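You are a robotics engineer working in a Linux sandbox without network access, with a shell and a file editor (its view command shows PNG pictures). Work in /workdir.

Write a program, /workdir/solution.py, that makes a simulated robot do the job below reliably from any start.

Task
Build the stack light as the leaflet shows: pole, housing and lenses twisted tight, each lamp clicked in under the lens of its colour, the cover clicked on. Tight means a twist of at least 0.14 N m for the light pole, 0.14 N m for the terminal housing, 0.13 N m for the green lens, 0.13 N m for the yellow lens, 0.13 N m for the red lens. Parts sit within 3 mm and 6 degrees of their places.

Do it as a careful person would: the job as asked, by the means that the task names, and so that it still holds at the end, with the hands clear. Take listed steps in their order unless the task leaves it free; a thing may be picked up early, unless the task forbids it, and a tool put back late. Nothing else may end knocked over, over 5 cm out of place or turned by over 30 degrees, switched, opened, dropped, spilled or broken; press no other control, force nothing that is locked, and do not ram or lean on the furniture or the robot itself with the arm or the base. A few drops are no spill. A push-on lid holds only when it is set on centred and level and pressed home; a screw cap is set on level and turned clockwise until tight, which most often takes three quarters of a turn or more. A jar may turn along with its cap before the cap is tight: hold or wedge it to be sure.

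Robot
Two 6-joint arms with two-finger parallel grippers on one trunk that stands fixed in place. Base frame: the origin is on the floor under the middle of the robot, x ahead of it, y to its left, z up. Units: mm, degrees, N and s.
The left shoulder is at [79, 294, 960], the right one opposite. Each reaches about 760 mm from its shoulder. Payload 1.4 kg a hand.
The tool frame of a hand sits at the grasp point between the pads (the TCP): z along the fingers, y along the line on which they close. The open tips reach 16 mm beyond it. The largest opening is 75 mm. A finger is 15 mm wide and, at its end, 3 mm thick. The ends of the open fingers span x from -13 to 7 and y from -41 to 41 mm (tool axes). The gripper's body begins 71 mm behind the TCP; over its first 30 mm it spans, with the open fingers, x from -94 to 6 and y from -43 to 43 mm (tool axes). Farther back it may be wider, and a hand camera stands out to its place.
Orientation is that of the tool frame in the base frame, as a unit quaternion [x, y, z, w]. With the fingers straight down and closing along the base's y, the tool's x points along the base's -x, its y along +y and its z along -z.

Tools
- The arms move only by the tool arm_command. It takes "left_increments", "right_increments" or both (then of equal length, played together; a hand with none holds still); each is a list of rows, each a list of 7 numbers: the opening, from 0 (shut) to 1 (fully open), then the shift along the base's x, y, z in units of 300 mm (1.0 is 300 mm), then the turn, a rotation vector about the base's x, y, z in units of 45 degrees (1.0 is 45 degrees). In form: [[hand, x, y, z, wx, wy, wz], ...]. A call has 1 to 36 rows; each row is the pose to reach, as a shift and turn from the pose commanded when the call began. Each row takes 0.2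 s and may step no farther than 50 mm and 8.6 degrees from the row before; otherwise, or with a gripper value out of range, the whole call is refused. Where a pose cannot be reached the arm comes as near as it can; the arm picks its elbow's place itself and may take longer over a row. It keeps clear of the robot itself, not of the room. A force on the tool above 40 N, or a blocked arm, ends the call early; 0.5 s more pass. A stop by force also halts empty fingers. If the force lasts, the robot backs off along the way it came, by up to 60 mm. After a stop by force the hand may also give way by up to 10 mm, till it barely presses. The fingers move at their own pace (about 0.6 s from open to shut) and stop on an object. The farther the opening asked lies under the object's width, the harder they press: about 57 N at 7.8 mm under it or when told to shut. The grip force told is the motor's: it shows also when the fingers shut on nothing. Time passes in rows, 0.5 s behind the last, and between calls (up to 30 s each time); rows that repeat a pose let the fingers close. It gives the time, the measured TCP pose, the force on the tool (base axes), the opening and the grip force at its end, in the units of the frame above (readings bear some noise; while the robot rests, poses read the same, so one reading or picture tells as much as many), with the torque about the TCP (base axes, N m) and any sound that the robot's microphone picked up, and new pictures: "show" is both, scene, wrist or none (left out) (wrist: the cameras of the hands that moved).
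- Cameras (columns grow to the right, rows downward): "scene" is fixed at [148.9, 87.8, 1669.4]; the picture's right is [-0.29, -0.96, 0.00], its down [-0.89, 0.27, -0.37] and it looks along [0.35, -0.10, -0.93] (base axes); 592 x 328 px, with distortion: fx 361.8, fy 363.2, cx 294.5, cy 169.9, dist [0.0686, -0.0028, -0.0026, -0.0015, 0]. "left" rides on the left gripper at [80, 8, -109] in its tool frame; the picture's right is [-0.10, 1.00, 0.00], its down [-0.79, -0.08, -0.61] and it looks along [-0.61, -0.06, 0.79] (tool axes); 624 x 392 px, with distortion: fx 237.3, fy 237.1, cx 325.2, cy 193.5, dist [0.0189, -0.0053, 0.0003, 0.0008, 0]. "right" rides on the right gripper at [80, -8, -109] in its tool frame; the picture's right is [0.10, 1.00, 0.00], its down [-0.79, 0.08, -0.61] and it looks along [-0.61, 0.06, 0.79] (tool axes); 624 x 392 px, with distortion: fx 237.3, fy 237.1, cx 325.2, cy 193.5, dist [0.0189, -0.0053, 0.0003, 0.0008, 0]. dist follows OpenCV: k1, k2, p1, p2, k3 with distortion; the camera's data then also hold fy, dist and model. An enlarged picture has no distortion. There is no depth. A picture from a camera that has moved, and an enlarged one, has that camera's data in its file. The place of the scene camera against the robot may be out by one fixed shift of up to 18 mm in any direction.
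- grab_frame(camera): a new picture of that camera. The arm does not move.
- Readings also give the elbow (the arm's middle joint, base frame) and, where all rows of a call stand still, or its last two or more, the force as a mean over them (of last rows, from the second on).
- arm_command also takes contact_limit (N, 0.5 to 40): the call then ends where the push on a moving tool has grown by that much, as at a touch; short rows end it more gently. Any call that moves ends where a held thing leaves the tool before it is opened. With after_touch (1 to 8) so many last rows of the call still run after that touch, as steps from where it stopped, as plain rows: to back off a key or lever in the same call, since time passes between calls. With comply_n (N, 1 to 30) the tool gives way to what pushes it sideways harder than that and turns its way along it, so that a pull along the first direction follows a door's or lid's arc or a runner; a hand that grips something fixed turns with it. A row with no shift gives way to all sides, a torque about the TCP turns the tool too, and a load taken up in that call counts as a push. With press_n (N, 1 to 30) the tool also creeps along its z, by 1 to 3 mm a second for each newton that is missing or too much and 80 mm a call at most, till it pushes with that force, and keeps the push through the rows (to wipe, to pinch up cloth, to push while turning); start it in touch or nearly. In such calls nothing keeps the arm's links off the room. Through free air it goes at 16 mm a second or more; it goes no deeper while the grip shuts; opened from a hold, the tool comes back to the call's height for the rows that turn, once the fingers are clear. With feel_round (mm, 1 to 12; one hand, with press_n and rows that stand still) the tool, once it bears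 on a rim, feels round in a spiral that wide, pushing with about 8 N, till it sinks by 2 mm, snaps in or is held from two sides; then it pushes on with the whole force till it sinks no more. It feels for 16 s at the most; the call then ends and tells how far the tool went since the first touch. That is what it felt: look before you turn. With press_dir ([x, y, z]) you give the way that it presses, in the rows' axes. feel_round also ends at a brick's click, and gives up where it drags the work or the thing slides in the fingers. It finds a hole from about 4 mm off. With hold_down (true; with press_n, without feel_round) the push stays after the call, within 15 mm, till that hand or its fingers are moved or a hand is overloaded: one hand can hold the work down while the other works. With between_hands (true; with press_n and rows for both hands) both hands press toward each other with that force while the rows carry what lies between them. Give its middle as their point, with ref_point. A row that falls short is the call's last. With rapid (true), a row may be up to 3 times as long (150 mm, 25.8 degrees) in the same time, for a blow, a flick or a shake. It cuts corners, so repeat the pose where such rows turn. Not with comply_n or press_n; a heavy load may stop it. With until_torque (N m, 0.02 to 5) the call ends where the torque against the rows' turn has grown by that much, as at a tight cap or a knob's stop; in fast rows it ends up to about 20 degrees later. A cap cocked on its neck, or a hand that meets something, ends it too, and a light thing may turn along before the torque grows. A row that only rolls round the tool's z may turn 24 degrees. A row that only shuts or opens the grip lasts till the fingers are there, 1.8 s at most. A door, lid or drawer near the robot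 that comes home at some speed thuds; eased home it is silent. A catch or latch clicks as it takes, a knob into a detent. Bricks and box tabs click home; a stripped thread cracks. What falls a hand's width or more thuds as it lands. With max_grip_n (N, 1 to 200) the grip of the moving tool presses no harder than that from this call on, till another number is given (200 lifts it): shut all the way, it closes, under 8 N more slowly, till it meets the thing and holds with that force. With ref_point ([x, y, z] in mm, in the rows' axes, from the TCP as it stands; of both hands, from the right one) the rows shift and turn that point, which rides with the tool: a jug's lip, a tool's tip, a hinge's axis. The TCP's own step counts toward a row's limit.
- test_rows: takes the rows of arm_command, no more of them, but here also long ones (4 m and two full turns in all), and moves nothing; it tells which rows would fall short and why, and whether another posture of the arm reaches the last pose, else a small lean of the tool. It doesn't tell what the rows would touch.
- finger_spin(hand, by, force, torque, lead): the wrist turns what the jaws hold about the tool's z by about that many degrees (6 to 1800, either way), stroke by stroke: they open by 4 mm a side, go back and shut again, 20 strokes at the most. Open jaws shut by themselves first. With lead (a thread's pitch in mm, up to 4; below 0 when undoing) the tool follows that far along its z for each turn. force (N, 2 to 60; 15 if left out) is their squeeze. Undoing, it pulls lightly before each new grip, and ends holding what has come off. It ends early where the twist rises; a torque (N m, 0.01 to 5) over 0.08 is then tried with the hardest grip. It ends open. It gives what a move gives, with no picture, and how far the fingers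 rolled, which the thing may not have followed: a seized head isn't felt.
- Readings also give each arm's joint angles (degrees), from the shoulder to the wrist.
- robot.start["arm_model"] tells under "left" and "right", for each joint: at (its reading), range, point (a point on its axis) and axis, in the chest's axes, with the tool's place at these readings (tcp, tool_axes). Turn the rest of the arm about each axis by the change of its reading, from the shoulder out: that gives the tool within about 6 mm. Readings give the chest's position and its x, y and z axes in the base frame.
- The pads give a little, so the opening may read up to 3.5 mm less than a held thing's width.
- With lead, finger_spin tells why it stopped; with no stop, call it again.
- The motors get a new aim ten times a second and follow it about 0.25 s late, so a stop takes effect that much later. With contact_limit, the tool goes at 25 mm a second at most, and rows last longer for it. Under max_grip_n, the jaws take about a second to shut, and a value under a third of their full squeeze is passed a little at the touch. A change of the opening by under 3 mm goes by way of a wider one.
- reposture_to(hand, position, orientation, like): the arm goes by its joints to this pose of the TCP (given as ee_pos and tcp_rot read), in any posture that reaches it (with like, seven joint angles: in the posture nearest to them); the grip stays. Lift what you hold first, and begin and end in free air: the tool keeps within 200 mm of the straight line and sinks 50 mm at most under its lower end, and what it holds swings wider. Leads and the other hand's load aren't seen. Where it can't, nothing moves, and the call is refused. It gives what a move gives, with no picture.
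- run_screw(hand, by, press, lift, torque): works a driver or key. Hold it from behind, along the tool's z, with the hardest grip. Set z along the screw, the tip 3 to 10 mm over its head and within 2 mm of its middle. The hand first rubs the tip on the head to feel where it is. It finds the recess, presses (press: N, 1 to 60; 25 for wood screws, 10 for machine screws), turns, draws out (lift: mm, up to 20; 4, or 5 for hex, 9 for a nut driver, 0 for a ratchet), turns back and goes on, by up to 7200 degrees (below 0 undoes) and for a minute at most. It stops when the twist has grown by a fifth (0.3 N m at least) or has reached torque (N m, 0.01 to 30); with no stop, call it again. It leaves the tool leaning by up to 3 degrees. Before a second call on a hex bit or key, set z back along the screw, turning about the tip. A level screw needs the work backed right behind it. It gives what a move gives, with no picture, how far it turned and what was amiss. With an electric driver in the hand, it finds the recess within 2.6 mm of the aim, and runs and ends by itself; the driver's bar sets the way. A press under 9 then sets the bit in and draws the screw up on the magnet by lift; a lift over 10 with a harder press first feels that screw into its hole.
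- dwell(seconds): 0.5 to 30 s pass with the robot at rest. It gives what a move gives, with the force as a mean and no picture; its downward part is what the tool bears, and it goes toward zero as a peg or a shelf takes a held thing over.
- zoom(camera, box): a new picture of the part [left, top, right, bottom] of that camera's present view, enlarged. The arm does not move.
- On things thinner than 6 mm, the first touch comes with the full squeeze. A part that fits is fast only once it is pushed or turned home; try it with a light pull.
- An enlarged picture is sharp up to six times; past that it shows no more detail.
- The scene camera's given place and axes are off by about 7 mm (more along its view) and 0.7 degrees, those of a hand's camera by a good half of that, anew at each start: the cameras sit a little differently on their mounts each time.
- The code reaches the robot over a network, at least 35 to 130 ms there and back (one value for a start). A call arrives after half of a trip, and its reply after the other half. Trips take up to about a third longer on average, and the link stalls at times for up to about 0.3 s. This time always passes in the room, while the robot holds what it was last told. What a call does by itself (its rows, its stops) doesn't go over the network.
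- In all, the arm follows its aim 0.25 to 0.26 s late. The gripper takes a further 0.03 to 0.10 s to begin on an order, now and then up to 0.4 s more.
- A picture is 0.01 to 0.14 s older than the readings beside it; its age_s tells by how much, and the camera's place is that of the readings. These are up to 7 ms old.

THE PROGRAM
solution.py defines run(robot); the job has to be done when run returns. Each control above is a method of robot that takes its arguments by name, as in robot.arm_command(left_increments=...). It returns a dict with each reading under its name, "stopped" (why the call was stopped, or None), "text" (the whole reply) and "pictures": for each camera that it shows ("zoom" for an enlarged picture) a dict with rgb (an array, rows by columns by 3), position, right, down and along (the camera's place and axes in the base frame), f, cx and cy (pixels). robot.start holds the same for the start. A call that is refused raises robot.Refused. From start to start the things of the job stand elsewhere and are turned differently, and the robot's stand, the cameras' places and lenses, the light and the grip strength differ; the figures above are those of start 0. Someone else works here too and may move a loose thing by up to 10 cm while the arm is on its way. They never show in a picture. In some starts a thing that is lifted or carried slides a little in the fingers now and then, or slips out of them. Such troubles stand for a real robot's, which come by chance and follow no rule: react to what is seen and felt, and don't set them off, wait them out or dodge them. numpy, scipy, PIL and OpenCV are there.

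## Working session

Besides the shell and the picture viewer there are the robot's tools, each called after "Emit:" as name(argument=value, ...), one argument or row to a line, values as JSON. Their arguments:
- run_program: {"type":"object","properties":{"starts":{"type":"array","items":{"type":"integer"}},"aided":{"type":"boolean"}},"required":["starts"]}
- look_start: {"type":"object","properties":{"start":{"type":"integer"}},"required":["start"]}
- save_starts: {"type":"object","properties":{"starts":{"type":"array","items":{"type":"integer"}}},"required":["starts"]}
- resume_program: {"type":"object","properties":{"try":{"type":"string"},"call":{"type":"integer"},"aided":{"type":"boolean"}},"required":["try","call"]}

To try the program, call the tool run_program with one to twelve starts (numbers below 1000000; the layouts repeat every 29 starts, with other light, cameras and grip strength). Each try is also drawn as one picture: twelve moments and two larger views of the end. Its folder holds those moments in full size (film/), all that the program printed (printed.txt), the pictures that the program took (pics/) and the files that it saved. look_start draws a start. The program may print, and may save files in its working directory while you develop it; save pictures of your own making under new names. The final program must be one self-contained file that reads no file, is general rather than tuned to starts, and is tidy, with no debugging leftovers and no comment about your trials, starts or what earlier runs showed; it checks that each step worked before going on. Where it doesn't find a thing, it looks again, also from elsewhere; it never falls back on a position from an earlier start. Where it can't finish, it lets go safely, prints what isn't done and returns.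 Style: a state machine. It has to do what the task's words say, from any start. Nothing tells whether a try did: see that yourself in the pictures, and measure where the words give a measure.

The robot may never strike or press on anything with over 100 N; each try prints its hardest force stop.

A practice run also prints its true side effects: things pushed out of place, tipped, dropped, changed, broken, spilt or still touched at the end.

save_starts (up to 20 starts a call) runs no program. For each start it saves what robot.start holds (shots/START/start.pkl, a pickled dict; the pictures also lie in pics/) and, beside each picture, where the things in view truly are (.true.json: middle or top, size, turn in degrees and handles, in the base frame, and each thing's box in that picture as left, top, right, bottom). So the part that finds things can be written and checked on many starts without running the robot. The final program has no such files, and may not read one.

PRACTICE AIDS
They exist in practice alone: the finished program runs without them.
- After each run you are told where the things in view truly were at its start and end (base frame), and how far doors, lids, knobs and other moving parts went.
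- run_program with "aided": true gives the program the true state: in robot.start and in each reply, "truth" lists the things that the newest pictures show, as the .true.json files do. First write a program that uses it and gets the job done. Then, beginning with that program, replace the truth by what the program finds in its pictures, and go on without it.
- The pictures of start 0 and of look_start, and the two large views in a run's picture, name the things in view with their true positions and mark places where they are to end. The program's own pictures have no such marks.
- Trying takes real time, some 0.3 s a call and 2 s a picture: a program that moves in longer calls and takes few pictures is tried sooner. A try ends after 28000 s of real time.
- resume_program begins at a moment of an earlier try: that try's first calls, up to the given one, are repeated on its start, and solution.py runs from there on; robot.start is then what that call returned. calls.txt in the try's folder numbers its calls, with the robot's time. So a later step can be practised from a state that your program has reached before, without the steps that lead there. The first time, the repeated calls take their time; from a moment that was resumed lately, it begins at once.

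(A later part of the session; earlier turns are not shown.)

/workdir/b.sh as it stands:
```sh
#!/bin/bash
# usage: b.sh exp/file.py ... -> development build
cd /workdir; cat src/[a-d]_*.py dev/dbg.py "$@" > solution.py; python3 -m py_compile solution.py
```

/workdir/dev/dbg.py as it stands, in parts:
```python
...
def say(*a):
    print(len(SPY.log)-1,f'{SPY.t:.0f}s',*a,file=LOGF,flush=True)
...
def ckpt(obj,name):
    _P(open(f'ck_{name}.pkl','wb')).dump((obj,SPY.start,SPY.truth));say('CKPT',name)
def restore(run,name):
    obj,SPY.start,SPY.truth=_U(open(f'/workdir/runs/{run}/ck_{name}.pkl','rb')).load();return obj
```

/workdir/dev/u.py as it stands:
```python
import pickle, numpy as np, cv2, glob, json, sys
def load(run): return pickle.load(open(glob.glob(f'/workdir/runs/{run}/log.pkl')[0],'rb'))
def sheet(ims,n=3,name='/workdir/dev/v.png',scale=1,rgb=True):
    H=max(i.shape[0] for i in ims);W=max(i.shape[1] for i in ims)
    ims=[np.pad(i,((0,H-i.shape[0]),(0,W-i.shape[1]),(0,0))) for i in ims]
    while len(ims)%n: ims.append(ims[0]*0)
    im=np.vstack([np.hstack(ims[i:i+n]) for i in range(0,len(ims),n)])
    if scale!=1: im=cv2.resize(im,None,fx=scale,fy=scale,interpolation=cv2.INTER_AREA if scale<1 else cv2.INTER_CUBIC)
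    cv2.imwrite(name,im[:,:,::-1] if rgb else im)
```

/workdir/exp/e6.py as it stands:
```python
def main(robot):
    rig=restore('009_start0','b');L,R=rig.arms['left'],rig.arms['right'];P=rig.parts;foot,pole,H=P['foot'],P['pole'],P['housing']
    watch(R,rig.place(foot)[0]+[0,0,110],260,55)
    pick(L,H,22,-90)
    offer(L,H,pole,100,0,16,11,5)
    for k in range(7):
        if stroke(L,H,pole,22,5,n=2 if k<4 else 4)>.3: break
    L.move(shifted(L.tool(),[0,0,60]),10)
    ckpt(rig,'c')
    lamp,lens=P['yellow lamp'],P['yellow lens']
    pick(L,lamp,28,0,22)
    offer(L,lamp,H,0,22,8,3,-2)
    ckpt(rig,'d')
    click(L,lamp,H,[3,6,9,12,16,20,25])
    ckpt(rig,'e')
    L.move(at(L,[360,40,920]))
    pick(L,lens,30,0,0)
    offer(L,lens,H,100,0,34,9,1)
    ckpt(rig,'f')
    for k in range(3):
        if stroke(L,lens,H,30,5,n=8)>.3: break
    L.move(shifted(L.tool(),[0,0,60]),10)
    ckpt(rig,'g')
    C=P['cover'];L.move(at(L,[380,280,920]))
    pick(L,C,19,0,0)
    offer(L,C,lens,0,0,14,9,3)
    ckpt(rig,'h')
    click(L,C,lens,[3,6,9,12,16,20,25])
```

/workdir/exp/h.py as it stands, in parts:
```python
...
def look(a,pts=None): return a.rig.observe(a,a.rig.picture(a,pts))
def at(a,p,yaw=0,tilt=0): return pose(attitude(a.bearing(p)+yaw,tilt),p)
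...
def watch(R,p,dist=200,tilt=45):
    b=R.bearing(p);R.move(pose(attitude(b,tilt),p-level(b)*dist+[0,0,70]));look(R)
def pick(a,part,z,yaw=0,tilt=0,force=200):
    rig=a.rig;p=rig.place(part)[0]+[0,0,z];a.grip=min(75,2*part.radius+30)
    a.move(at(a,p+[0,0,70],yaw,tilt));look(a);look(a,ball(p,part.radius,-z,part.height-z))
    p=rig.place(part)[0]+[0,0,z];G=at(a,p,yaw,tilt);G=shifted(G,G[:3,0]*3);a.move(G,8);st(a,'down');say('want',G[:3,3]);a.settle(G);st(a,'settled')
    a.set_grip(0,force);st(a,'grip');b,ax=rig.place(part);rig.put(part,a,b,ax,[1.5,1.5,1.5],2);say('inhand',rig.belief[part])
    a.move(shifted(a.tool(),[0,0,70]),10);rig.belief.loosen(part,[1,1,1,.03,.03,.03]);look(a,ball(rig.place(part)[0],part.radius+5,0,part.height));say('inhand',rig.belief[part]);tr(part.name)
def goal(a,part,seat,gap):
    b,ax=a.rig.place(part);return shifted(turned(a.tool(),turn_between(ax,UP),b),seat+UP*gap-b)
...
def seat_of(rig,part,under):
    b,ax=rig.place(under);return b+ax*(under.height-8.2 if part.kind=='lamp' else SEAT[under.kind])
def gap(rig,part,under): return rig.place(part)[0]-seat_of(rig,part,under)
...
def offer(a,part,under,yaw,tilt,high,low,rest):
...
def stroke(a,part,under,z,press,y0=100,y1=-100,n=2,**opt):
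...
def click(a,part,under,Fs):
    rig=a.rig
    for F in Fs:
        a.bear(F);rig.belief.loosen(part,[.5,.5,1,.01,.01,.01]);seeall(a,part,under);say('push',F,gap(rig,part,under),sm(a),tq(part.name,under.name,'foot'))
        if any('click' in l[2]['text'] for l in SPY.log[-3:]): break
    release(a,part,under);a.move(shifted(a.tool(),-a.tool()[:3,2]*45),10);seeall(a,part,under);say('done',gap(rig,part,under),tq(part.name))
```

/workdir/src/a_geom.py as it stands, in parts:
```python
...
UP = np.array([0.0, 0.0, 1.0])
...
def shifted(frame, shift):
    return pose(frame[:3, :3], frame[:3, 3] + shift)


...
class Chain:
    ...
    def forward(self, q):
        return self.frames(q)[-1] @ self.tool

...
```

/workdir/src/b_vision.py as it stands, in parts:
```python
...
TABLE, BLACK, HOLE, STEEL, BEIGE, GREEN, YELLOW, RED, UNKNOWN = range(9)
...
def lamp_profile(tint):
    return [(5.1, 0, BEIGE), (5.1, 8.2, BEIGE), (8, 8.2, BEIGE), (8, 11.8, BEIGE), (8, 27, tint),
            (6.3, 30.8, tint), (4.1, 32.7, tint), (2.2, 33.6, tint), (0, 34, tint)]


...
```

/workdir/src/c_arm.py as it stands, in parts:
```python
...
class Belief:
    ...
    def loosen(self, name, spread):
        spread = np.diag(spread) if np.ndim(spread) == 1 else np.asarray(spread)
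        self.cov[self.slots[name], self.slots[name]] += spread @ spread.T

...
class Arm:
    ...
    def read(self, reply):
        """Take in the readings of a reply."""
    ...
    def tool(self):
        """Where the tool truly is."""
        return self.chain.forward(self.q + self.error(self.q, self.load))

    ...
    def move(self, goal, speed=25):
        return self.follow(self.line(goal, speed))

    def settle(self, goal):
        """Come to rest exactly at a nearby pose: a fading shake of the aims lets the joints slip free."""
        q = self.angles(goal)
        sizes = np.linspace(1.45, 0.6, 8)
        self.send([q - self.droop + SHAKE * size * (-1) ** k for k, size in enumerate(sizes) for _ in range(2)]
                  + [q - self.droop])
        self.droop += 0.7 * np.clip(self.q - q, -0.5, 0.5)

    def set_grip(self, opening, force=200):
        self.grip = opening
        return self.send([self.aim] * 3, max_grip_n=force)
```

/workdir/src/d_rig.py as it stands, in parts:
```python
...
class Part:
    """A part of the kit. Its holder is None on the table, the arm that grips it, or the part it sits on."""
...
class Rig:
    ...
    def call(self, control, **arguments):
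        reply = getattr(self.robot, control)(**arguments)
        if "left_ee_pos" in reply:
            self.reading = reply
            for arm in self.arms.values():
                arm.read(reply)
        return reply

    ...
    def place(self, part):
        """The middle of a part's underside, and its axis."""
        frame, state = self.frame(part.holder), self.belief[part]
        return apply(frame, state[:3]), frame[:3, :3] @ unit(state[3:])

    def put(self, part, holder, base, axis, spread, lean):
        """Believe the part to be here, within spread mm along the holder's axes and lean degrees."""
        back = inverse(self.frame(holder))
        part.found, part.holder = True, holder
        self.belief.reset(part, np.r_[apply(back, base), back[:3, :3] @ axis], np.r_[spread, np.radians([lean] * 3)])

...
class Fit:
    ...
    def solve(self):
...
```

```bash
cd /workdir; grep -v " obs " runs/011_start0/log.txt | grep -vE " (down|want|settled|grip|truth|start) " | sed -e 's/  */ /g' -e 's/lag\[[^]]*\]//' -e 's/\[ /[/g'| cut -c1-170
```

```text
8 327s inhand [-3.31 0.11 20.8 0. -0.01 -1. ]
10 330s inhand [-4.29 0.01 18.84 0.02 -0. -1. ]
18 346s gap [3.09 -0.3 19.07] [-0.49 0.13]
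21 351s gap [-1.48 1.85 15.24] [0.24 -0.22]
24 356s gap [-0.13 0.39 10.8 ] [0.21 -0.07]
27 360s gap [0.79 -0.14 11.03] [-0.19 -0.01]
30 365s gap [1.1 -1.82 11.26] [-0.2 0.13]
33 370s set gap [0.17 0.47 5.19] [-0.05 -0.23] F[1.3 0. -1.1] M[0.01 -0.01 -0.01]  op48.4 H[323, 147, 836]y-101t0 F[323, 147, 754]y-68t0
36 375s turn 5 -100 [0.26 0.48 4.64] F[-3.6 0.1 4.2] M[0.02 -0.34 0.07]  op48.4 H[323, 147, 835]y160t0 P[323, 147, 790]y-46t0 F[323, 147, 755]y-68t0
38 380s turn 5 -200 [0.32 0.58 4.19] F[2. -1. 3.8] M[0.01 0.09 0.04]  op48.4 H[323, 147, 835]y60t0 P[323, 147, 790]y-46t0 F[323, 147, 754]y-68t0
50 401s turn 5 -100 [0.19 0.34 3.78] F[-2.8 1.1 5.3] M[-0.06 -0.07 0.05]  op48.4 H[323, 147, 834]y-39t0 P[323, 147, 790]y-46t0 F[323, 147, 754]y-68t0
52 405s turn 5 -200 [0.19 0.35 3.3 ] F[2.7 -0.9 3.9] M[-0.09 0.18 0.08]  op48.4 H[323, 147, 834]y-139t0 P[323, 147, 790]y-46t0 F[323, 147, 754]y-68t0
64 427s turn 5 -100 [0.19 0.32 2.81] F[-1.4 -0.6 3.9] M[-0.01 0.04 0.09]  op49.0 H[323, 148, 833]y121t0 P[323, 148, 790]y-47t0 F[323, 148, 754]y-69t0
66 431s turn 5 -200 [0.2 0.32 2.36] F[0.3 -0.2 4.7] M[-0.09 -0.22 0.03]  op49.0 H[323, 148, 833]y21t0 P[323, 148, 790]y-47t0 F[323, 148, 754]y-69t0
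78 453s turn 5 -100 [0.19 0.29 1.87] F[-2.3 0.9 5.5] M[-0.07 0.06 0.03]  op48.7 H[323, 148, 832]y-78t0 P[323, 148, 790]y-47t0 F[323, 148, 754]y-69t0
80 457s turn 5 -200 [0.19 0.29 1.41] F[1.8 -0.6 4.2] M[0.08 0.11 0.05]  op48.7 H[323, 148, 832]y-179t0 P[323, 148, 790]y-48t0 F[323, 148, 754]y-69t0
92 477s turn 5 -50 [0.18 0.28 1.19] F[-2.6 1. 4. ] M[-0.14 -0.12 0.08]  op48.7 H[323, 148, 832]y132t0 P[323, 148, 790]y-48t0 F[323, 148, 754]y-69t0
94 480s turn 5 -100 [0.18 0.28 0.9 ] F[-1.9 0.7 5.7] M[-0.08 0.14 0.08]  op48.7 H[323, 148, 831]y81t0 P[323, 148, 790]y-48t0 F[323, 148, 754]y-69t0
96 482s turn 5 -150 [0.18 0.27 0.78] F[3.2 -2.9 3.3] M[0.12 0.32 0.02]  op48.7 H[323, 148, 831]y31t0 P[323, 148, 790]y-48t0 F[323, 148, 754]y-69t0
98 485s turn 5 -200 [0.18 0.28 0.46] F[3.2 -1.1 5. ] M[0.17 0.35 0.04]  op48.7 H[323, 148, 831]y-19t0 P[323, 148, 790]y-48t0 F[323, 148, 755]y-69t0
110 505s turn 5 -50 [0.18 0.27 0.21] F[-3.3 1.5 5.5] M[-0.19 -0.23 0.05]  op49.0 H[323, 148, 831]y-69t0 P[323, 148, 790]y-48t0 F[323, 148, 754]y-70t0
112 508s turn 5 -100 [0.19 0.27 -0.07] F[-1. 0.8 5.3] M[-0.03 0.28 0.27]  op49.0 H[323, 148, 830]y-117t0 P[323, 148, 790]y-48t0 F[323, 148, 754]y-70t0
114 510s turn 5 -150 [0.19 0.26 0.08] F[1.3 -1.8 4.4] M[0.05 -0.12 0.39]  op49.0 H[319, 149, 830]y-166t0 P[319, 149, 790]y-97t0 F[319, 149, 754]y-118t0
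117 516s CKPT c
123 528s inhand [2.65 -0.43 23.61 -0.37 -0. -0.93]
125 531s inhand [-0.48 -0.27 23.74 -0.29 0.01 -0.96]
132 539s gap [0.08 -1.22 7.99] [-0.58 0.78]
135 544s gap [-1.06 -0.68 10.16] [2.55 -1.66]
138 549s gap [1.84 -1.21 4.58] [-0.46 -0.03]
141 554s gap [1.95 -1.28 4.19] [-0.85 0.25]
144 558s gap [2.03 -1.47 4.05] [-0.72 0.45]
147 563s set gap [2.35 -1.75 3.35] [-0.82 0.91] F[0.1 0.5 4.6] M[-0.03 0.05 -0.04]  op14.3 y[319, 149, 863]y166t0 F[319, 149, 754]y-118t0
147 563s CKPT d
150 565s push 3 [3.13 -2.22 3.02] F[-0.9 0.7 4.7] M[-0.06 -0.01 -0.02]  op14.3 y[319, 149, 863]y166t0 H[319, 149, 830]y-166t0 F[319, 149, 754]y-118t0
153 567s push 6 [3.65 -2.32 2.85] F[0.1 0.9 6.7] M[0. 0. 0.]  op14.3 y[319, 149, 863]y166t0 H[319, 149, 830]y-166t0 F[319, 149, 754]y-118t0
156 569s push 9 [3.78 -2.33 2.94] F[0.1 -0.2 9.4] M[0. 0.03 -0.01]  op14.3 y[319, 149, 863]y166t0 H[319, 149, 830]y-166t0 F[319, 149, 754]y-118t0
159 570s push 12 [3.57 -2.13 3.38] F[0.5 0.2 11.7] M[-0.02 0.07 -0.01]  op14.3 y[319, 149, 863]y166t1 H[319, 149, 830]y-166t0 F[319, 149, 754]y-118t0
162 572s push 16 [3.48 -2.28 3.58] F[0. 1.4 17.5] M[-0.04 0.09 -0.02]  op14.3 y[319, 149, 863]y166t0 H[319, 149, 830]y-166t0 F[319, 149, 754]y-118t0
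165 575s push 20 [3.71 -2.31 3.47] F[-0.4 0.5 21.8] M[-0.02 0.05 -0.02]  op14.3 y[319, 149, 863]y166t0 H[319, 149, 830]y-166t0 F[319, 149, 754]y-118t0
168 577s push 25 [3.79 -2.48 3.4 ] F[-0.7 0.8 24.4] M[-0.04 0.05 0.01]  op14.3 y[319, 149, 863]y166t1 H[319, 149, 830]y-166t0 F[319, 149, 754]y-118t0
173 583s done [11.62 2.57 9.3 ] y[319, 149, 857]y167t0
173 583s CKPT e
180 598s inhand [-10.2 0.84 25.51 0.03 -0. -1. ]
182 601s inhand [-8.74 0. 24.39 0.02 -0. -1. ]
189 613s gap [-0.14 3.85 33.59] [0.01 -0.64]
192 617s gap [-2.65 1.1 31.64] [0.4 -0.38]
196 624s gap [-1.12 0.67 9.2 ] [0.36 -0.23]
199 629s gap [-0.23 0.34 8.92] [0.12 -0.1 ]
202 634s gap [-0.08 0.29 8.36] [-0.01 -0.04]
205 639s set gap [0.38 -0.14 1.16] [0.18 -0.13] F[0. -0.2 -1.2] M[0.01 -0.03 -0.05]  op48.7 Y[320, 148, 871]y136t0 F[319, 149, 754]y-118t0
205 639s CKPT f
208 642s turn 5 -25 [0.14 0.03 0.22] F[-1.1 0.4 3.4] M[-0.02 -0.1 0.06]  op48.7 Y[320, 149, 870]y112t0 H[319, 149, 830]y-166t0 F[319, 149, 754]y-118t0
210 644s turn 5 -50 [0.26 -0.02 0.08] F[-1.1 0.1 4. ] M[-0.1 -0.06 0.07]  op48.7 Y[320, 148, 870]y87t0 H[319, 149, 830]y-166t0 F[319, 149, 754]y-118t0
212 646s turn 5 -75 [0.28 -0.08 -0.07] F[-2.6 0.1 4. ] M[-0.09 0.04 0.06]  op48.7 Y[319, 148, 870]y62t0 H[319, 149, 830]y-166t0 F[319, 149, 754]y-118t0
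214 648s turn 5 -100 [0.25 -0.05 -0.16] F[-1.7 1.3 3.3] M[-0.08 -0.05 0.03]  op48.7 Y[319, 148, 870]y36t0 H[319, 149, 830]y-166t0 F[319, 149, 754]y-118t0
216 650s turn 5 -125 [0.23 -0.04 -0.11] F[2.7 -1.8 3.5] M[-0.02 0.1 0.08]  op48.7 Y[319, 148, 871]y11t0 H[319, 149, 830]y-166t0 F[319, 149, 754]y-118t0
218 652s turn 5 -150 [0.2 -0.02 -0.07] F[1.8 -0.7 5. ] M[-0.01 0.14 0.09]  op48.7 Y[319, 148, 871]y-14t0 H[319, 149, 830]y-166t0 F[319, 149, 754]y-118t0
220 655s turn 5 -175 [0.2 -0.01 -0.21] F[1.9 -0.8 3.9] M[-0.13 0.05 0.09]  op48.7 Y[319, 148, 870]y-38t0 H[319, 149, 830]y-166t0 F[319, 149, 754]y-118t0
222 657s turn 5 -200 [0.19 0.02 -0.15] F[1.4 -0.6 5.8] M[-0.02 0.1 0.07]  op48.7 Y[319, 148, 870]y-63t0 H[319, 149, 830]y-166t0 F[319, 149, 754]y-118t0
234 676s turn 5 -25 [0.15 -0.05 0.2 ] F[-1. 0.9 4.4] M[-0.02 -0.11 0.1 ]  op49.0 Y[320, 149, 870]y-86t0 H[319, 149, 830]y-166t0 F[319, 149, 754]y-119t0
236 678s turn 5 -50 [0.16 -0.04 0.17] F[-1.1 0.9 3.9] M[-0.03 -0.07 0.08]  op49.0 Y[320, 149, 870]y-111t0 H[319, 149, 830]y-166t0 F[319, 149, 754]y-119t0
238 680s turn 5 -75 [0.18 -0.04 -0. ] F[-1.8 1.3 4.4] M[-0.1 -0.02 0.09]  op49.0 Y[320, 148, 870]y-136t0 H[319, 149, 830]y-166t0 F[319, 149, 754]y-119t0
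240 682s turn 5 -100 [0.19 -0.04 -0.06] F[-1.8 1.5 5.7] M[-0.14 0.02 0.11]  op49.0 Y[319, 148, 870]y-161t0 H[319, 149, 830]y-166t0 F[319, 149, 754]y-119t0
242 684s turn 5 -125 [0.21 -0.05 0.02] F[2.3 -1.5 5.1] M[-0.16 0.03 0.11]  op49.0 Y[320, 148, 870]y174t0 H[319, 149, 830]y-166t0 F[319, 149, 754]y-119t0
244 686s turn 5 -150 [0.22 -0.05 -0.11] F[1.7 -1. 5.3] M[-0.07 0.12 0.11]  op49.0 Y[319, 148, 870]y149t0 H[319, 149, 830]y-166t0 F[319, 149, 754]y-119t0
246 688s turn 5 -175 [0.22 -0.05 -0.13] F[2.3 -0.5 4.5] M[-0.09 0.12 0.1 ]  op49.0 Y[319, 148, 870]y124t0 H[319, 149, 830]y-166t0 F[319, 149, 754]y-119t0
248 690s turn 5 -200 [0.22 -0.05 -0.14] F[1.1 -0.8 5.9] M[0. 0.18 0.12]  op49.0 Y[319, 148, 870]y99t0 H[319, 149, 830]y-166t0 F[319, 149, 754]y-119t0
260 710s turn 5 -25 [0.17 -0.09 0.24] F[-2. 0. 4.7] M[0. -0.18 0.14]  op48.7 Y[320, 149, 871]y75t1 H[319, 149, 830]y-166t0 F[319, 149, 754]y-119t0
262 712s turn 5 -50 [0.16 -0.08 0.18] F[-2.8 1.9 4.6] M[-0.02 -0.21 0.11]  op48.7 Y[320, 149, 870]y49t0 H[319, 149, 830]y-166t0 F[319, 149, 754]y-119t0
264 714s turn 5 -75 [0.17 -0.08 0.16] F[-1.2 0.1 5. ] M[-0.03 -0.13 0.11]  op48.7 Y[320, 149, 870]y24t0 H[319, 149, 830]y-166t0 F[319, 149, 754]y-119t0
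266 716s turn 5 -100 [0.17 -0.08 -0.08] F[-2.1 0.9 7.4] M[0. -0.04 0.1 ]  op48.7 Y[320, 148, 870]y-1t0 H[319, 149, 830]y-166t0 F[319, 149, 754]y-119t0
268 718s turn 5 -125 [0.18 -0.08 -0.03] F[2.2 -1.8 4.4] M[-0.01 0.1 0.07]  op48.7 Y[319, 148, 870]y-26t0 H[319, 149, 830]y-166t0 F[319, 149, 754]y-119t0
270 720s turn 5 -150 [0.19 -0.08 -0.03] F[0.9 -0.8 5.6] M[-0.06 0.11 0.11]  op48.7 Y[320, 148, 870]y-51t0 H[319, 149, 830]y-166t0 F[319, 149, 754]y-119t0
272 722s turn 5 -175 [0.2 -0.08 -0.14] F[1.3 -0.8 6. ] M[-0.03 0.12 0.11]  op48.7 Y[319, 148, 870]y-76t0 H[319, 149, 830]y-166t0 F[319, 149, 754]y-119t0
274 724s turn 5 -200 [0.19 -0.08 -0.18] F[0.6 -0.7 5.9] M[-0.02 0.12 0.16]  op48.7 Y[319, 148, 870]y-100t0 H[319, 149, 830]y-166t0 F[319, 149, 754]y-119t0
277 729s CKPT g
284 747s inhand [-0.04 0.21 21.02 -0.01 -0. -1. ]
286 749s inhand [1.23 -0.08 20.66 -0.03 0. -1. ]
293 757s gap [-0.39 -0.28 12.09] [0.07 -0.28]
296 762s gap [-0.2 -0.48 12.14] [0.21 -0.42]
299 766s gap [0.72 -0.71 9.25] [0.16 0.29]
302 771s gap [0.64 0.52 9.75] [-0.14 0.18]
305 776s gap [0.75 0.21 9.44] [-0.13 -0.03]
308 781s set gap [-0.21 0.02 2.14] [0.18 -0.06] F[0.8 0.5 -0.8] M[0.01 0.01 -0.02]  op48.4 C[319, 148, 900]y141t0 F[319, 149, 754]y-119t0
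308 781s CKPT h
311 782s push 3 [-0.24 -0.04 2.05] F[0.6 -1.3 0.8] M[0.03 0.06 -0.01]  op48.4 C[319, 148, 900]y141t0 Y[319, 148, 870]y-101t0 F[319, 149, 754]y-119t0
314 784s push 6 [-0.2 -0.08 1.9 ] F[0.3 -0.2 1.9] M[0.05 0.05 0. ]  op48.4 C[319, 148, 900]y141t0 Y[319, 148, 870]y-101t0 F[319, 149, 754]y-119t0
317 786s push 9 [-0.54 0.14 0.12] F[-0.6 -0.6 3.9] M[-0.06 -0.05 0. ]  op48.4 C[318, 148, 898]y141t0 Y[319, 148, 870]y-101t0 F[319, 149, 754]y-119t0
320 788s push 12 [-0.53 0.1 0.05] F[0.6 0.7 8.2] M[-0.07 -0.11 0.01]  op48.4 C[318, 148, 898]y141t0 Y[319, 148, 870]y-101t0 F[319, 149, 754]y-119t0
323 790s push 16 [-0.53 0.15 -0.06] F[1.6 1.1 12.9] M[-0.11 -0.21 0.04]  op48.4 C[318, 148, 898]y141t0 Y[319, 148, 870]y-101t0 F[319, 149, 754]y-119t0
326 792s push 20 [-0.54 0.12 -0.07] F[0. 1.2 16.1] M[-0.1 -0.15 0.01]  op48.0 C[318, 148, 898]y141t0 Y[319, 148, 870]y-101t0 F[319, 149, 754]y-119t0
329 794s push 25 [-0.56 0.12 -0.1 ] F[1.6 -0.6 20.3] M[-0.11 -0.13 0.05]  op48.0 C[318, 148, 898]y141t0 Y[319, 148, 870]y-101t0 F[319, 149, 754]y-119t0
334 800s done [-0.57 0.17 -0.16] C[318, 149, 898]y141t0
334 800s real 807.5598428249359 cpu 49.850655428
```

```bash
cd /workdir; cat > dev/ov.py <<'E'
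import sys;sys.path.insert(0,'/workdir/dev')
from u import *
run=glob.glob('/workdir/runs/'+sys.argv[1]+'*')[0] if '_' not in sys.argv[1] else '/workdir/runs/'+sys.argv[1]
ims=[]
for k in sys.argv[2:]:
    im=cv2.imread(f'{run}/o{int(k):04d}.jpg').copy();cv2.putText(im,k,(5,18),0,.6,(255,255,255),2);ims.append(im)
sheet(ims,2 if len(ims)<5 else 3,rgb=False,scale=1 if len(ims)<5 else .8)
E
grep " obs " runs/011_start0/log.txt | awk '$1>=118 && $1<=150'; python3 dev/ov.py 011 125 131 132 137 138 150; tail -3 runs/011_start0/calls.txt
```

```text
119 519s obs left x1.0 g1.00 y1.00 r1.00 G0.94 Y1.00 R0.96
120 519s obs left x5.4 y0.97 R0.66
125 531s obs left x3.9 y0.55 G0.98 R0.82
129 538s obs left x1.0 F0.99 P1.00 H0.94 C1.00 g1.00 y0.85 r1.00 Y1.00 R0.91
131 539s obs left x2.0 F1.00 P1.00 H0.92 C0.88 g1.00 y0.63 r1.00 Y0.91
132 539s obs right x5.5 P0.61 H0.96 C1.00 y0.00
134 544s obs left x2.0 F1.00 P1.00 H0.95 C0.90 g1.00 y0.51 r1.00 Y0.93
135 544s obs right x5.5 P0.59 H0.99 C1.00 y0.05
137 549s obs left x2.0 F0.98 P0.99 H0.92 C1.00 g1.00 y0.63 r1.00 Y0.91
138 549s obs right x5.5 P0.59 H0.97 C1.00 y0.04
140 554s obs left x2.0 F1.00 P1.00 H0.91 C1.00 g1.00 y0.65 r1.00 Y0.90
141 554s obs right x5.5 P0.59 H0.99 C1.00 y0.04
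143 558s obs left x1.9 F1.00 P1.00 H0.86 C1.00 g1.00 y0.64 r1.00 Y0.88
144 558s obs right x5.5 P0.59 H0.99 C1.00 y0.03
146 563s obs left x1.9 F1.00 P1.00 H0.89 C1.00 g1.00 y0.66 r1.00 Y0.90
147 563s obs right x5.6 P0.60 H0.99 C1.00 y0.00
149 565s obs left x2.0 F1.00 P0.99 H0.89 C1.00 g1.00 y0.78 r1.00 Y0.90
150 565s obs right x5.5 P0.63 H0.98 C1.00 y0.00
530 800.5 s arm_command
531 800.6 s zoom
532 801.1 s zoom
```

View /workdir/dev/v.png

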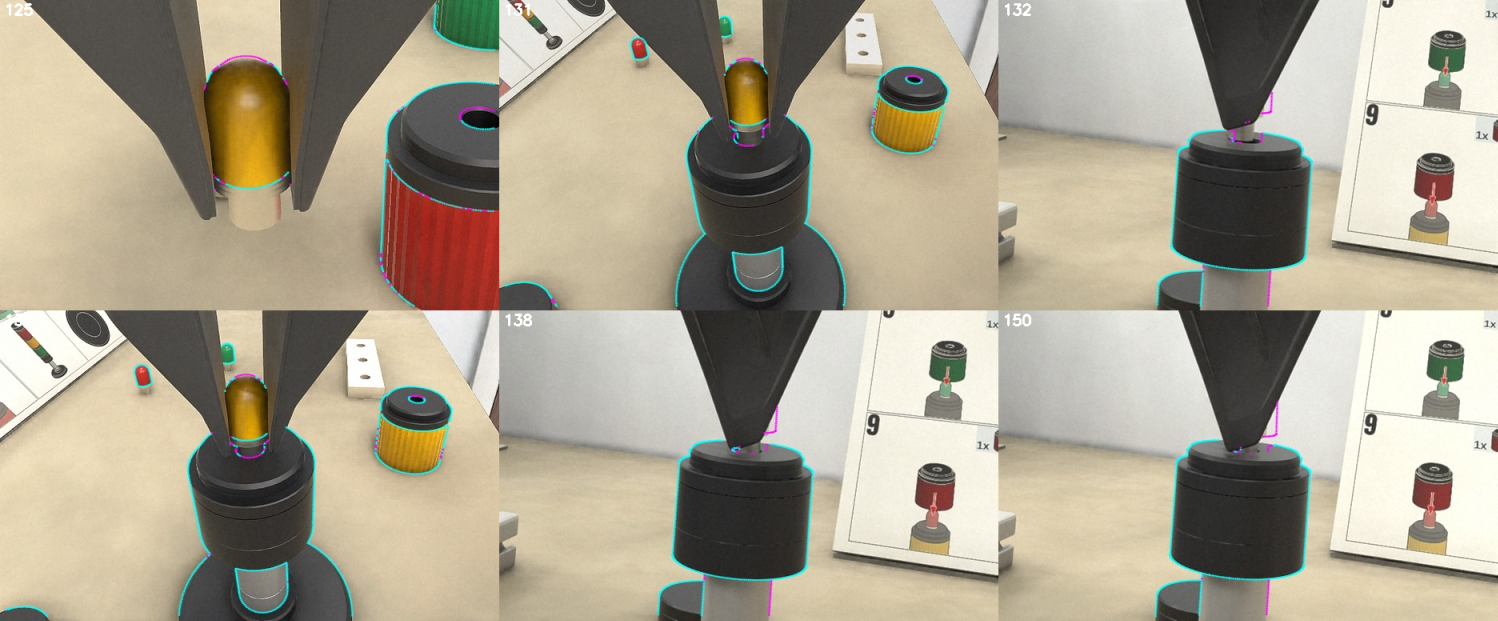

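```bash
cd /workdir; cat > dev/t3.py <<'E'
import sys;sys.path.insert(0,'/workdir/dev')
from u import *
log=load('011_start0')
def im(k): return list(log[k][2]['pictures'].values())[0]['rgb'][::-1,::-1]
sheet([im(k) for k in (120,125,172,173)],2,scale=1.2)
E
python3 dev/t3.py
```

```text
(no output)
```

View /workdir/dev/v.png

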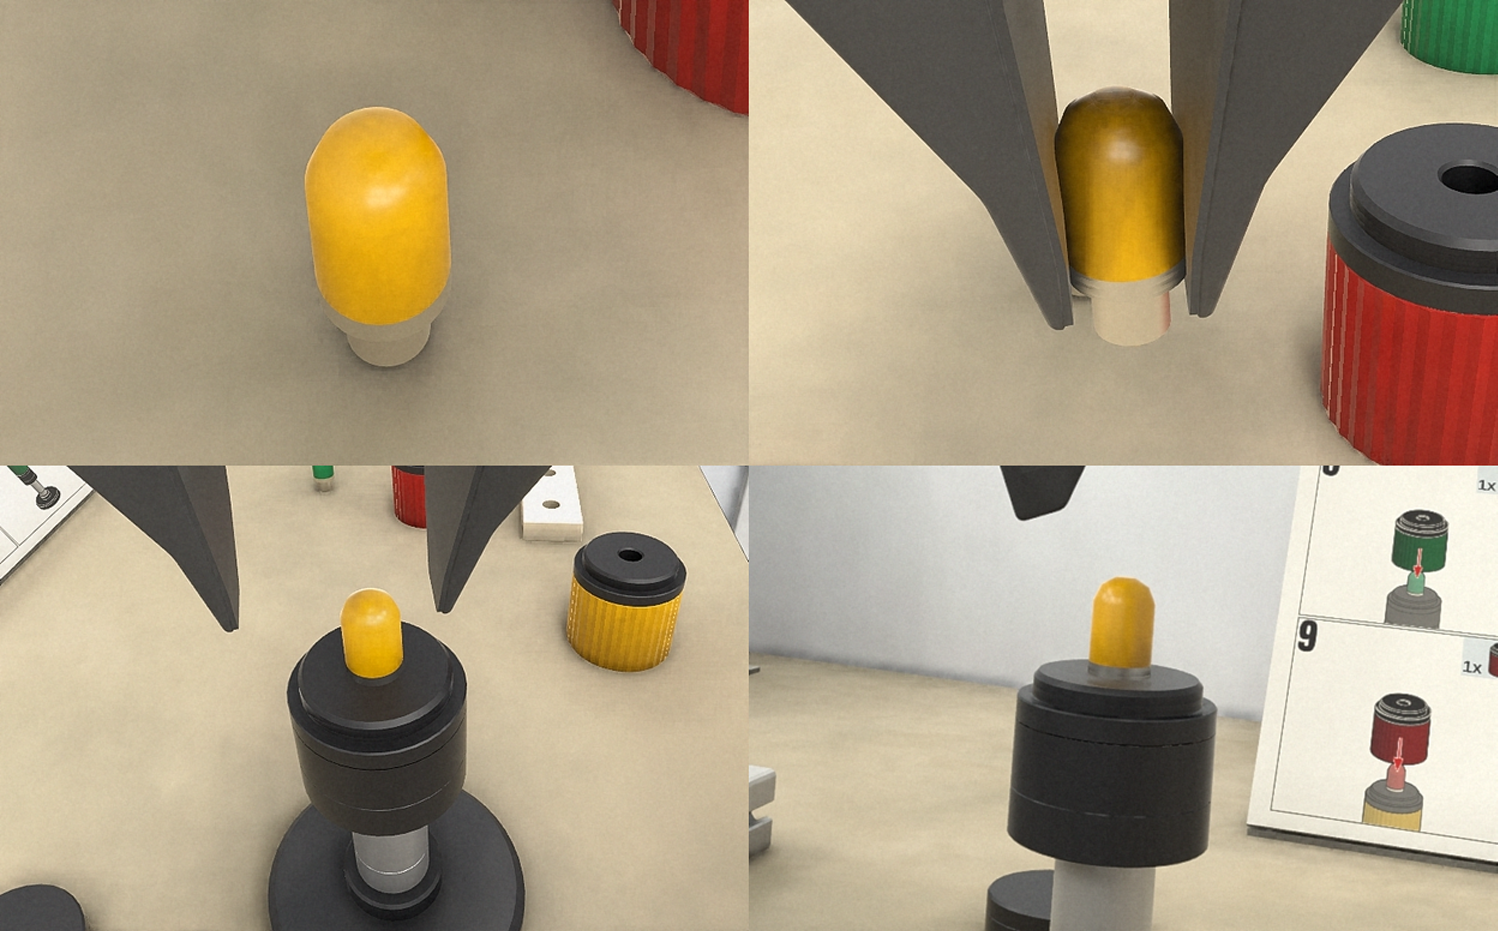

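```bash
cd /workdir; python3 - <<'E'
s=open('src/b_vision.py').read()
s=s.replace("(5.1, 8.2, BEIGE), (8, 8.2, BEIGE), (8, 11.8, BEIGE)","(5.1, 10, BEIGE), (8, 10, BEIGE), (8, 12, BEIGE)")
open('src/b_vision.py','w').write(s)
s=open('exp/h.py').read()
s=s.replace("under.height-8.2","under.height-10").replace("rig.belief.loosen(part,[1,1,1,.03,.03,.03]);look","look").replace("rig.put(part,a,b,ax,[1.5,1.5,1.5],2)","rig.put(part,a,b,ax,[.3,1.5,.3],.3)")
open('exp/h.py','w').write(s)
E
cat > exp/e7.py <<'E'
def main(robot):
    rig=restore('011_start0','c');L,R=rig.arms['left'],rig.arms['right'];P=rig.parts;foot,pole,H=P['foot'],P['pole'],P['housing']
    for p in P.values(): p.profile=Part(p.name).profile
    lamp,lens=P['green lamp'],P['green lens']
    pick(L,lamp,33,0,35)
    offer(L,lamp,H,0,35,16,12,4)
    ckpt(rig,'d')
    click(L,lamp,H,[3,6,9,12,16,20,25])
    ckpt(rig,'e')
    L.move(at(L,[400,260,950]))
    R.move(at(R,[450,-170,900],0,30))
    pick(R,lens,30,0,30)
    R.move(at(R,[430,30,850],0,30));look(R);R.move(goal(R,lens,np.array([430,30,740]),3),8);R.settle(goal(R,lens,np.array([430,30,740]),-2));R.set_grip(75)
    rig.put(lens,None,rig.place(lens)[0]*[1,1,0]+UP*740,UP,[2,2,.05],.05);R.move(shifted(R.tool(),[-20,-20,70]),10);look(R)
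    say('lag',R.aim-R.q);T=R.chain.forward(R.aim);G=shifted(T,[-20,-50,20])
    rig.call('reposture_to',hand='right',position=G[:3,3].tolist(),orientation=Rotation.from_matrix(G[:3,:3]).as_quat().tolist());R.aim=R.chain.solve(G);say('lag',R.aim-R.q,R.droop)
    for i in range(3): R.settle(R.tool());say('lag',R.aim-R.q,R.droop)
    watch(R,rig.place(foot)[0]+[0,0,130],230,45)
    L.move(at(L,[460,120,950]));L.move(at(L,[440,30,900]))
    pick(L,lens,30,50,0)
    L.move(at(L,[440,30,920],50))
    offer(L,lens,H,100,0,30,9,2)
    ckpt(rig,'f')
    for k in range(3):
        if stroke(L,lens,H,30,5,n=5)>.3: break
    L.move(shifted(L.tool(),[0,0,60]),10)
    ckpt(rig,'g')
E
./b.sh exp/h.py exp/e7.py
```

```text
(no output)
```

Emit:
resume_program(
  try="011_start0",
  call=315,
  aided=true,
)

```text
start 0: the program ran to its end; ended at 639 s after 79 calls; force stops 0; side effects: none; picture: runs/012_start0/film.png
truly, at the start (base frame, mm): light foot middle [333.0, 150.0, 754.0], turned -127.0 degrees; light pole middle [416.0, 37.0, 769.0], turned 146.0 degrees; terminal housing middle [272.0, 39.0, 760.0], turned 48.0 degrees; green lamp insert middle [599.0, 5.0, 757.0], turned -161.0 degrees; green lens middle [633.0, -168.0, 766.0], turned -116.0 degrees; yellow lamp insert middle [511.0, 44.0, 757.0], turned 166.0 degrees; yellow lens middle [357.0, -22.0, 766.0], turned 17.0 degrees; red lamp insert middle [610.0, 109.0, 757.0], turned -72.0 degrees; red lens middle [522.0, -34.0, 766.0], turned -120.0 degrees; top cover middle [371.0, 268.0, 747.0], turned 165.0 degrees; guard post middle [222.0, 319.0, 755.0], turned -45.0 degrees; lamp holder middle [488.0, -113.0, 747.0], turned -45.0 degrees; stack light leaflet middle [719.0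, 280.0, 873.0], turned -44.0 degrees
truly, at the end (base frame, mm): light foot middle [319.0, 149.0, 754.0], turned -118.0 degrees; light pole middle [319.0, 149.0, 790.0], turned -97.0 degrees; terminal housing middle [319.0, 149.0, 830.0], turned -166.0 degrees; green lamp insert middle [319.0, 149.0, 858.0], turned -162.0 degrees; green lens middle [430.0, 28.0, 766.0], turned -88.0 degrees; yellow lamp insert middle [511.0, 44.0, 757.0], turned 166.0 degrees; yellow lens middle [357.0, -22.0, 766.0], turned 17.0 degrees; red lamp insert middle [610.0, 109.0, 757.0], turned -72.0 degrees; red lens middle [522.0, -34.0, 766.0], turned -120.0 degrees; top cover middle [371.0, 268.0, 747.0], turned 165.0 degrees; guard post middle [222.0, 319.0, 755.0], turned -45.0 degrees; guard post middle [169.0, 363.0, 755.0], turned -45.0 degrees; stack light leaflet middle [719.0, 280.0, 873.0], turned -44.0 degrees; lamp holder middle [488.0, -113.0, 747.0], turned -45.0 degrees; guard post middle [117.0, 407.0, 755.0], turned -45.0 degrees
    ~~~~~~~~~^^^^^^^^^^^^^
  File "solution.py", line 559, in line
    start, stop = self.chain.forward(self.q)[:3, 3], self.chain.forward(end)[:3, 3]
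                                                     ~~~~~~~~~~~~~~~~~~^^^^^
  File "solution.py", line 116, in forward
    return self.frames(q)[-1] @ self.tool
           ~~~~~~~~~~~^^^
  File "solution.py", line 109, in frames
    for point, axis, angle in zip(self.points, self.axes, q - REST_ANGLES):
                                                          ~~^~~~~~~~~~~~~
TypeError: unsupported operand type(s) for -: 'NoneType' and 'float'
```

```bash
cd /workdir; grep -v " obs " runs/012_start0/log.txt | grep -vE " (down|want|settled|grip|truth|start) " | sed -e 's/  */ /g' -e 's/ lag\[[^]]*\]//' -e 's/\[ /[/g'| cut -c1-190
```

```text
6 529s inhand [13.94 -0.73 28.06 -0.57 -0. -0.82]
8 532s inhand [12.96 -0.15 28.16 -0.57 0. -0.82]
15 542s gap [-1.73 0.17 19.27] [-0.03 0.35]
18 547s gap [0.08 -0.47 16.18] [0.05 -0.1 ]
21 552s gap [0.16 -0.65 12.94] [0.01 -0.03]
24 556s gap [-0.47 0.05 12.09] [0.03 -0.2 ]
27 561s gap [-0.54 0.03 10.86] [0.35 -0.15]
30 566s set gap [0.2 -0.28 4.82] [0.09 0.18] F[0.4 0.6 -0.8] M[0. -0.01 -0.02] op13.9 g[319, 149, 861]y-162t0 F[319, 149, 754]y-118t0
30 566s CKPT d
33 567s push 3 [0.11 -0.26 4.7 ] F[0.3 -0.5 2.2] M[-0.03 -0.03 0. ] op13.9 g[319, 149, 861]y-162t0 H[319, 149, 830]y-166t0 F[319, 149, 754]y-118t0
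36 569s push 6 [-0.34 -0.07 3.96] F[1.4 -1.1 0.8] M[0.01 0. 0.03] op13.9 g[319, 149, 860]y-162t0 H[319, 149, 830]y-166t0 F[319, 149, 754]y-118t0
39 571s push 9 [-0.14 -0.09 1.28] F[1.4 -1.5 4.1] M[0.02 0. -0.01] op13.9 g[319, 149, 858]y-162t0 H[319, 149, 830]y-166t0 F[319, 149, 755]y-118t0
42 572s push 12 [0.13 -0.22 1.14] F[1.4 0.3 8.4] M[-0.03 0.15 -0.05] op13.9 g[319, 149, 858]y-162t0 H[319, 149, 830]y-166t0 F[319, 149, 754]y-118t0
45 574s push 16 [0.26 -0.21 1.14] F[-1.7 1.1 16.2] M[0.06 0.15 0.01] op13.9 g[319, 149, 858]y-162t0 H[319, 149, 830]y-166t0 F[319, 149, 754]y-118t0
48 576s push 20 [0.29 -0.15 1.09] F[-2.5 1.3 21. ] M[0.08 0.21 -0.02] op13.9 g[319, 149, 857]y-161t0 H[319, 149, 830]y-166t0 F[319, 149, 754]y-118t0
51 578s push 25 [0.32 -0.18 1.15] F[-4.5 1.4 24.3] M[0.05 0.16 0.03] op13.9 g[319, 149, 857]y-162t0 H[319, 149, 830]y-166t0 F[319, 149, 754]y-118t0
56 585s done [5.08 -3.59 7.28] g[319, 149, 858]y-162t0
56 585s CKPT e
64 605s inhand [13.08 -0.74 25.94 -0.5 0. -0.87]
66 608s inhand [15.13 -0.03 26.22 -0.51 0.01 -0.86]
73 623s lag [-0.29 -1.95 1.02 1.18 -0.71 -0.85]
74 624s lag [-0.18 -1.34 1.28 0.74 -1.32 -1.08] [-0.01 0.18 0.05 0.5 0.09 0.12]
75 628s lag [0.01 -0.19 -0.1 -0.46 0. -0.02] [-0.01 0.19 0.09 0.47 0.02 0.05]
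76 632s lag [-0.17 -0.08 -0.22 -0.4 -0.04 -0.06] [0.11 0.11 0.18 0.42 0.03 0.05]
77 636s lag [-0.12 -0.13 -0.42 -0.04 -0.14 -0.06] [0.12 0.13 0.35 0.16 0.11 0.06]
79 639s Traceback (most recent call last):
 File "solution.py", line 828, in run
 try: main(SPY)
 ~~~~^^^^^
 File "solution.py", line 937, in main
 L.move(at(L,[460,120,950]));L.move(at(L,[440,30,900]))
 ~~~~~~^^^^^^^^^^^^^^^^^^^^^
 File "solution.py", line 566, in move
 return self.follow(self.line(goal, speed))
 ~~~~~~~~~^^^^^^^^^^^^^
 File "solution.py", line 559, in line
 start, stop = self.chain.forward(self.q)[:3, 3], self.chain.forward(end)[:3, 3]
 ~~~~~~~~~~~~~~~~~~^^^^^
 File "solution.py", line 116, in forward
 return self.frames(q)[-1] @ self.tool
 ~~~~~~~~~~~^^^
 File "solution.py", line 109, in frames
 for point, axis, angle in zip(self.points, self.axes, q - REST_ANGLES):
 ~~^~~~~~~~~~~~~
TypeError: unsupported operand type(s) for -: 'NoneType' and 'float'

79 639s real 171.12682795524597 cpu 10.786553955
```

```bash
cd /workdir; cat > dev/t3.py <<'E'
import sys;sys.path.insert(0,'/workdir/dev')
from u import *
import collections,re
for run in ('009_start0','011_start0','012_start0'):
  log=load(run)
  c=collections.Counter();ks=collections.Counter()
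  for l in log:
    for line in l[2].get('text','').split('\n'): c[re.sub(r'[-\d.]+','#',line)[:150]]+=1
    ks.update(l[2].keys())
  print({k:v for k,v in c.items() if not k.startswith(('right_','chest'))});print(dict(ks))
def im(k): return list(log[k][2]['pictures'].values())[0]['rgb'][::-1,::-1]
sheet([im(k) for k in (26,27,51,56)],2,scale=1.2)
print(log[74][2]['text'])
E
python3 dev/t3.py
```

```text
{'time: #': 109, 'left_ee_pos: [#, #, #]': 109, 'left_tcp_rot: [#, #, #, #]': 109, 'left_contact_force: [#, #, #]': 109, 'left_wrist_torque: [#, #, #]': 109, 'left_opening: #': 109, 'left_grip_force: #': 109, 'left_joint angles: [#, #, #, #, #, #, #]': 109, 'left_elbow: [#, #, #]': 109, "left joints allow a turn about the tool's z of: [#, #]": 104, 'taken': 8, "right joints allow a turn about the tool's z of: [#, #]": 4, '# times; it has an f, cx and cy of its own': 82, 'left_mean force: [#, #, #]': 21}
{'stopped': 199, 'text': 199, 'time': 109, 'left_ee_pos': 109, 'left_tcp_rot': 109, 'left_contact_force': 109, 'left_wrist_torque': 109, 'left_opening': 109, 'left_grip_force': 109, 'left_joint angles': 109, 'left_elbow': 109, 'right_ee_pos': 109, 'right_tcp_rot': 109, 'right_contact_force': 109, 'right_wrist_torque': 109, 'right_opening': 109, 'right_grip_force': 109, 'right_joint angles': 109, 'right_elbow': 109, 'chest position': 109, 'chest axes': 109, 'truth': 199, 'pictures': 199, 'arm_model': 1, "left joints allow a turn about the tool's z of": 104, 'taken': 8, "right joints allow a turn about the tool's z of": 4, '2.61 times; it has an f, cx and cy of its own': 1, '2.64 times; it has an f, cx and cy of its own': 1, '4.48 times; it has an f, cx and cy of its own': 1, 'left_mean force': 21, 'right_mean force': 21, '2.68 times; it has an f, cx and cy of its own': 1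, '1.96 times; it has an f, cx and cy of its own': 2, '3.93 times; it has an f, cx and cy of its own': 19, '1.92 times; it has an f, cx and cy of its own': 3, '1.87 times; it has an f, cx and cy of its own': 2, '1.85 times; it has an f, cx and cy of its own': 4, '1.90 times; it has an f, cx and cy of its own': 1, '3.89 times; it has an f, cx and cy of its own': 12, '1.86 times; it has an f, cx and cy of its own': 1, '1.84 times; it has an f, cx and cy of its own': 2, '1.83 times; it has an f, cx and cy of its own': 6, '1.81 times; it has an f, cx and cy of its own': 1, '1.82 times; it has an f, cx and cy of its own': 2, '3.85 times; it has an f, cx and cy of its own': 3, '3.82 times; it has an f, cx and cy of its own': 14, '3.78 times; it has an f, cx and cy of its own': 6}
{'time: #': 171, 'left_ee_pos: [#, #, #]': 171, 'left_tcp_rot: [#, #, #, #]': 171, 'left_contact_force: [#, #, #]': 171, 'left_wrist_torque: [#, #, #]': 171, 'left_opening: #': 171, 'left_grip_force: #': 171, 'left_joint angles: [#, #, #, #, #, #, #]': 171, 'left_elbow: [#, #, #]': 171, "left joints allow a turn about the tool's z of: [#, #]": 170, "right joints allow a turn about the tool's z of: [#, #]": 1, 'taken': 9, '# times; it has an f, cx and cy of its own': 155, 'left_mean force: [#, #, #]': 22}
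{'stopped': 335, 'text': 335, 'time': 171, 'left_ee_pos': 171, 'left_tcp_rot': 171, 'left_contact_force': 171, 'left_wrist_torque': 171, 'left_opening': 171, 'left_grip_force': 171, 'left_joint angles': 171, 'left_elbow': 171, 'right_ee_pos': 171, 'right_tcp_rot': 171, 'right_contact_force': 171, 'right_wrist_torque': 171, 'right_opening': 171, 'right_grip_force': 171, 'right_joint angles': 171, 'right_elbow': 171, "left joints allow a turn about the tool's z of": 170, 'chest position': 171, 'chest axes': 171, 'truth': 335, 'pictures': 335, 'arm_model': 1, "right joints allow a turn about the tool's z of": 1, 'taken': 9, '3.22 times; it has an f, cx and cy of its own': 1, 'left_mean force': 22, 'right_mean force': 22, '2.19 times; it has an f, cx and cy of its own': 2, '2.08 times; it has an f, cx and cy of its own': 1, '4.88 times; it has an f, cx and cy of its own': 5, '2.06 times; it has an f, cx and cy of its own': 1, '2.01 times; it has an f, cx and cy of its own': 2, '2.03 times; it has an f, cx and cy of its own': 2, '4.94 times; it has an f, cx and cy of its own': 11, '1.96 times; it has an f, cx and cy of its own': 5, '1.99 times; it has an f, cx and cy of its own': 3, '1.95 times; it has an f, cx and cy of its own': 5, '5.00 times; it has an f, cx and cy of its own': 14, '1.94 times; it has an f, cx and cy of its own': 3, '1.93 times; it has an f, cx and cy of its own': 1, '5.04 times; it has an f, cx and cy of its own': 1, '5.36 times; it has an f, cx and cy of its own': 1, '3.92 times; it has an f, cx and cy of its own': 1, '5.48 times; it has an f, cx and cy of its own': 12, '1.97 times; it has an f, cx and cy of its own': 5, '5.56 times; it has an f, cx and cy of its own': 2, '1.98 times; it has an f, cx and cy of its own': 1, '2.35 times; it has an f, cx and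 cy of its own': 1, '3.14 times; it has an f, cx and cy of its own': 1, '2.07 times; it has an f, cx and cy of its own': 1, '2.15 times; it has an f, cx and cy of its own': 1, '4.80 times; it has an f, cx and cy of its own': 4, '2.14 times; it has an f, cx and cy of its own': 1, '1.92 times; it has an f, cx and cy of its own': 1, '4.74 times; it has an f, cx and cy of its own': 3, '1.91 times; it has an f, cx and cy of its own': 2, '1.82 times; it has an f, cx and cy of its own': 2, '4.81 times; it has an f, cx and cy of its own': 27, '1.84 times; it has an f, cx and cy of its own': 1, '1.85 times; it has an f, cx and cy of its own': 1, '1.86 times; it has an f, cx and cy of its own': 1, '4.28 times; it has an f, cx and cy of its own': 1, '2.99 times; it has an f, cx and cy of its own': 1, '2.32 times; it has an f, cx and cy of its own': 2, '5.98 times; it has an f, cx and cy of its own': 11, '2.29 times; it has an f, cx and cy of its own': 2, '2.28 times; it has an f, cx and cy of its own': 1, '2.24 times; it has an f, cx and cy of its own': 1, '2.21 times; it has an f, cx and cy of its own': 1, '2.23 times; it has an f, cx and cy of its own': 1, '2.20 times; it has an f, cx and cy of its own': 4, '5.89 times; it has an f, cx and cy of its own': 3, '2.67 times; it has an f, cx and cy of its own': 1}
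{'time: #': 42, 'left_ee_pos: [#, #, #]': 42, 'left_tcp_rot: [#, #, #, #]': 42, 'left_contact_force: [#, #, #]': 42, 'left_wrist_torque: [#, #, #]': 42, 'left_opening: #': 42, 'left_grip_force: #': 42, 'left_joint angles: [#, #, #, #, #, #, #]': 42, 'left_elbow: [#, #, #]': 42, "left joints allow a turn about the tool's z of: [#, #]": 26, 'taken': 6, '# times; it has an f, cx and cy of its own': 32, 'left_mean force: [#, #, #]': 4, "right joints allow a turn about the tool's z of: [#, #]": 15}
{'stopped': 80, 'text': 80, 'time': 42, 'left_ee_pos': 42, 'left_tcp_rot': 42, 'left_contact_force': 42, 'left_wrist_torque': 42, 'left_opening': 42, 'left_grip_force': 42, 'left_joint angles': 42, 'left_elbow': 42, 'right_ee_pos': 42, 'right_tcp_rot': 42, 'right_contact_force': 42, 'right_wrist_torque': 42, 'right_opening': 42, 'right_grip_force': 42, 'right_joint angles': 42, 'right_elbow': 42, "left joints allow a turn about the tool's z of": 26, 'chest position': 42, 'chest axes': 42, 'truth': 80, 'pictures': 80, 'arm_model': 1, 'taken': 6, '4.62 times; it has an f, cx and cy of its own': 1, 'left_mean force': 4, 'right_mean force': 4, '4.05 times; it has an f, cx and cy of its own': 1, '1.96 times; it has an f, cx and cy of its own': 3, '5.48 times; it has an f, cx and cy of its own': 14, '1.92 times; it has an f, cx and cy of its own': 2, '1.94 times; it has an f, cx and cy of its own': 2, '1.93 times; it has an f, cx and cy of its own': 2, '1.95 times; it has an f, cx and cy of its own': 2, '1.97 times; it has an f, cx and cy of its own': 1, '2.00 times; it has an f, cx and cy of its own': 1, '2.19 times; it has an f, cx and cy of its own': 1, "right joints allow a turn about the tool's z of": 15, '2.45 times; it has an f, cx and cy of its own': 1, '2.37 times; it has an f,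 cx and cy of its own': 1}
time: 623.9
left_ee_pos: [402.5, 262.8, 948.1]
left_tcp_rot: [0.052, 0.999, -0.001, -0.009]
left_contact_force: [-1.7, 0.0, -0.8]
left_wrist_torque: [-0.03, -0.03, -0.02]
left_opening: 40.9
left_grip_force: 0.0
left_joint angles: [6.1, 27.1, 0.0, 78.3, 75.5, 89.8, 0.1]
left_elbow: [200.1, 284.8, 1194.9]
right_ee_pos: [398.6, -37.3, 867.4]
right_tcp_rot: [-0.357, 0.892, 0.074, 0.267]
right_contact_force: [1.0, 2.2, 0.5]
right_wrist_torque: [-0.01, -0.05, -0.05]
right_opening: 74.7
right_grip_force: 0.1
right_joint angles: [38.6, 20.4, 0.0, 110.1, 17.2, 90.7, -5.3]
right_elbow: [148.0, -229.9, 1207.0]
chest position: [0.2, -0.1, 960.0]
chest axes: [[1.0, 0.0, 0.0], [0.0, 1.0, 0.0], [0.0, 0.0, 1.0]]
```

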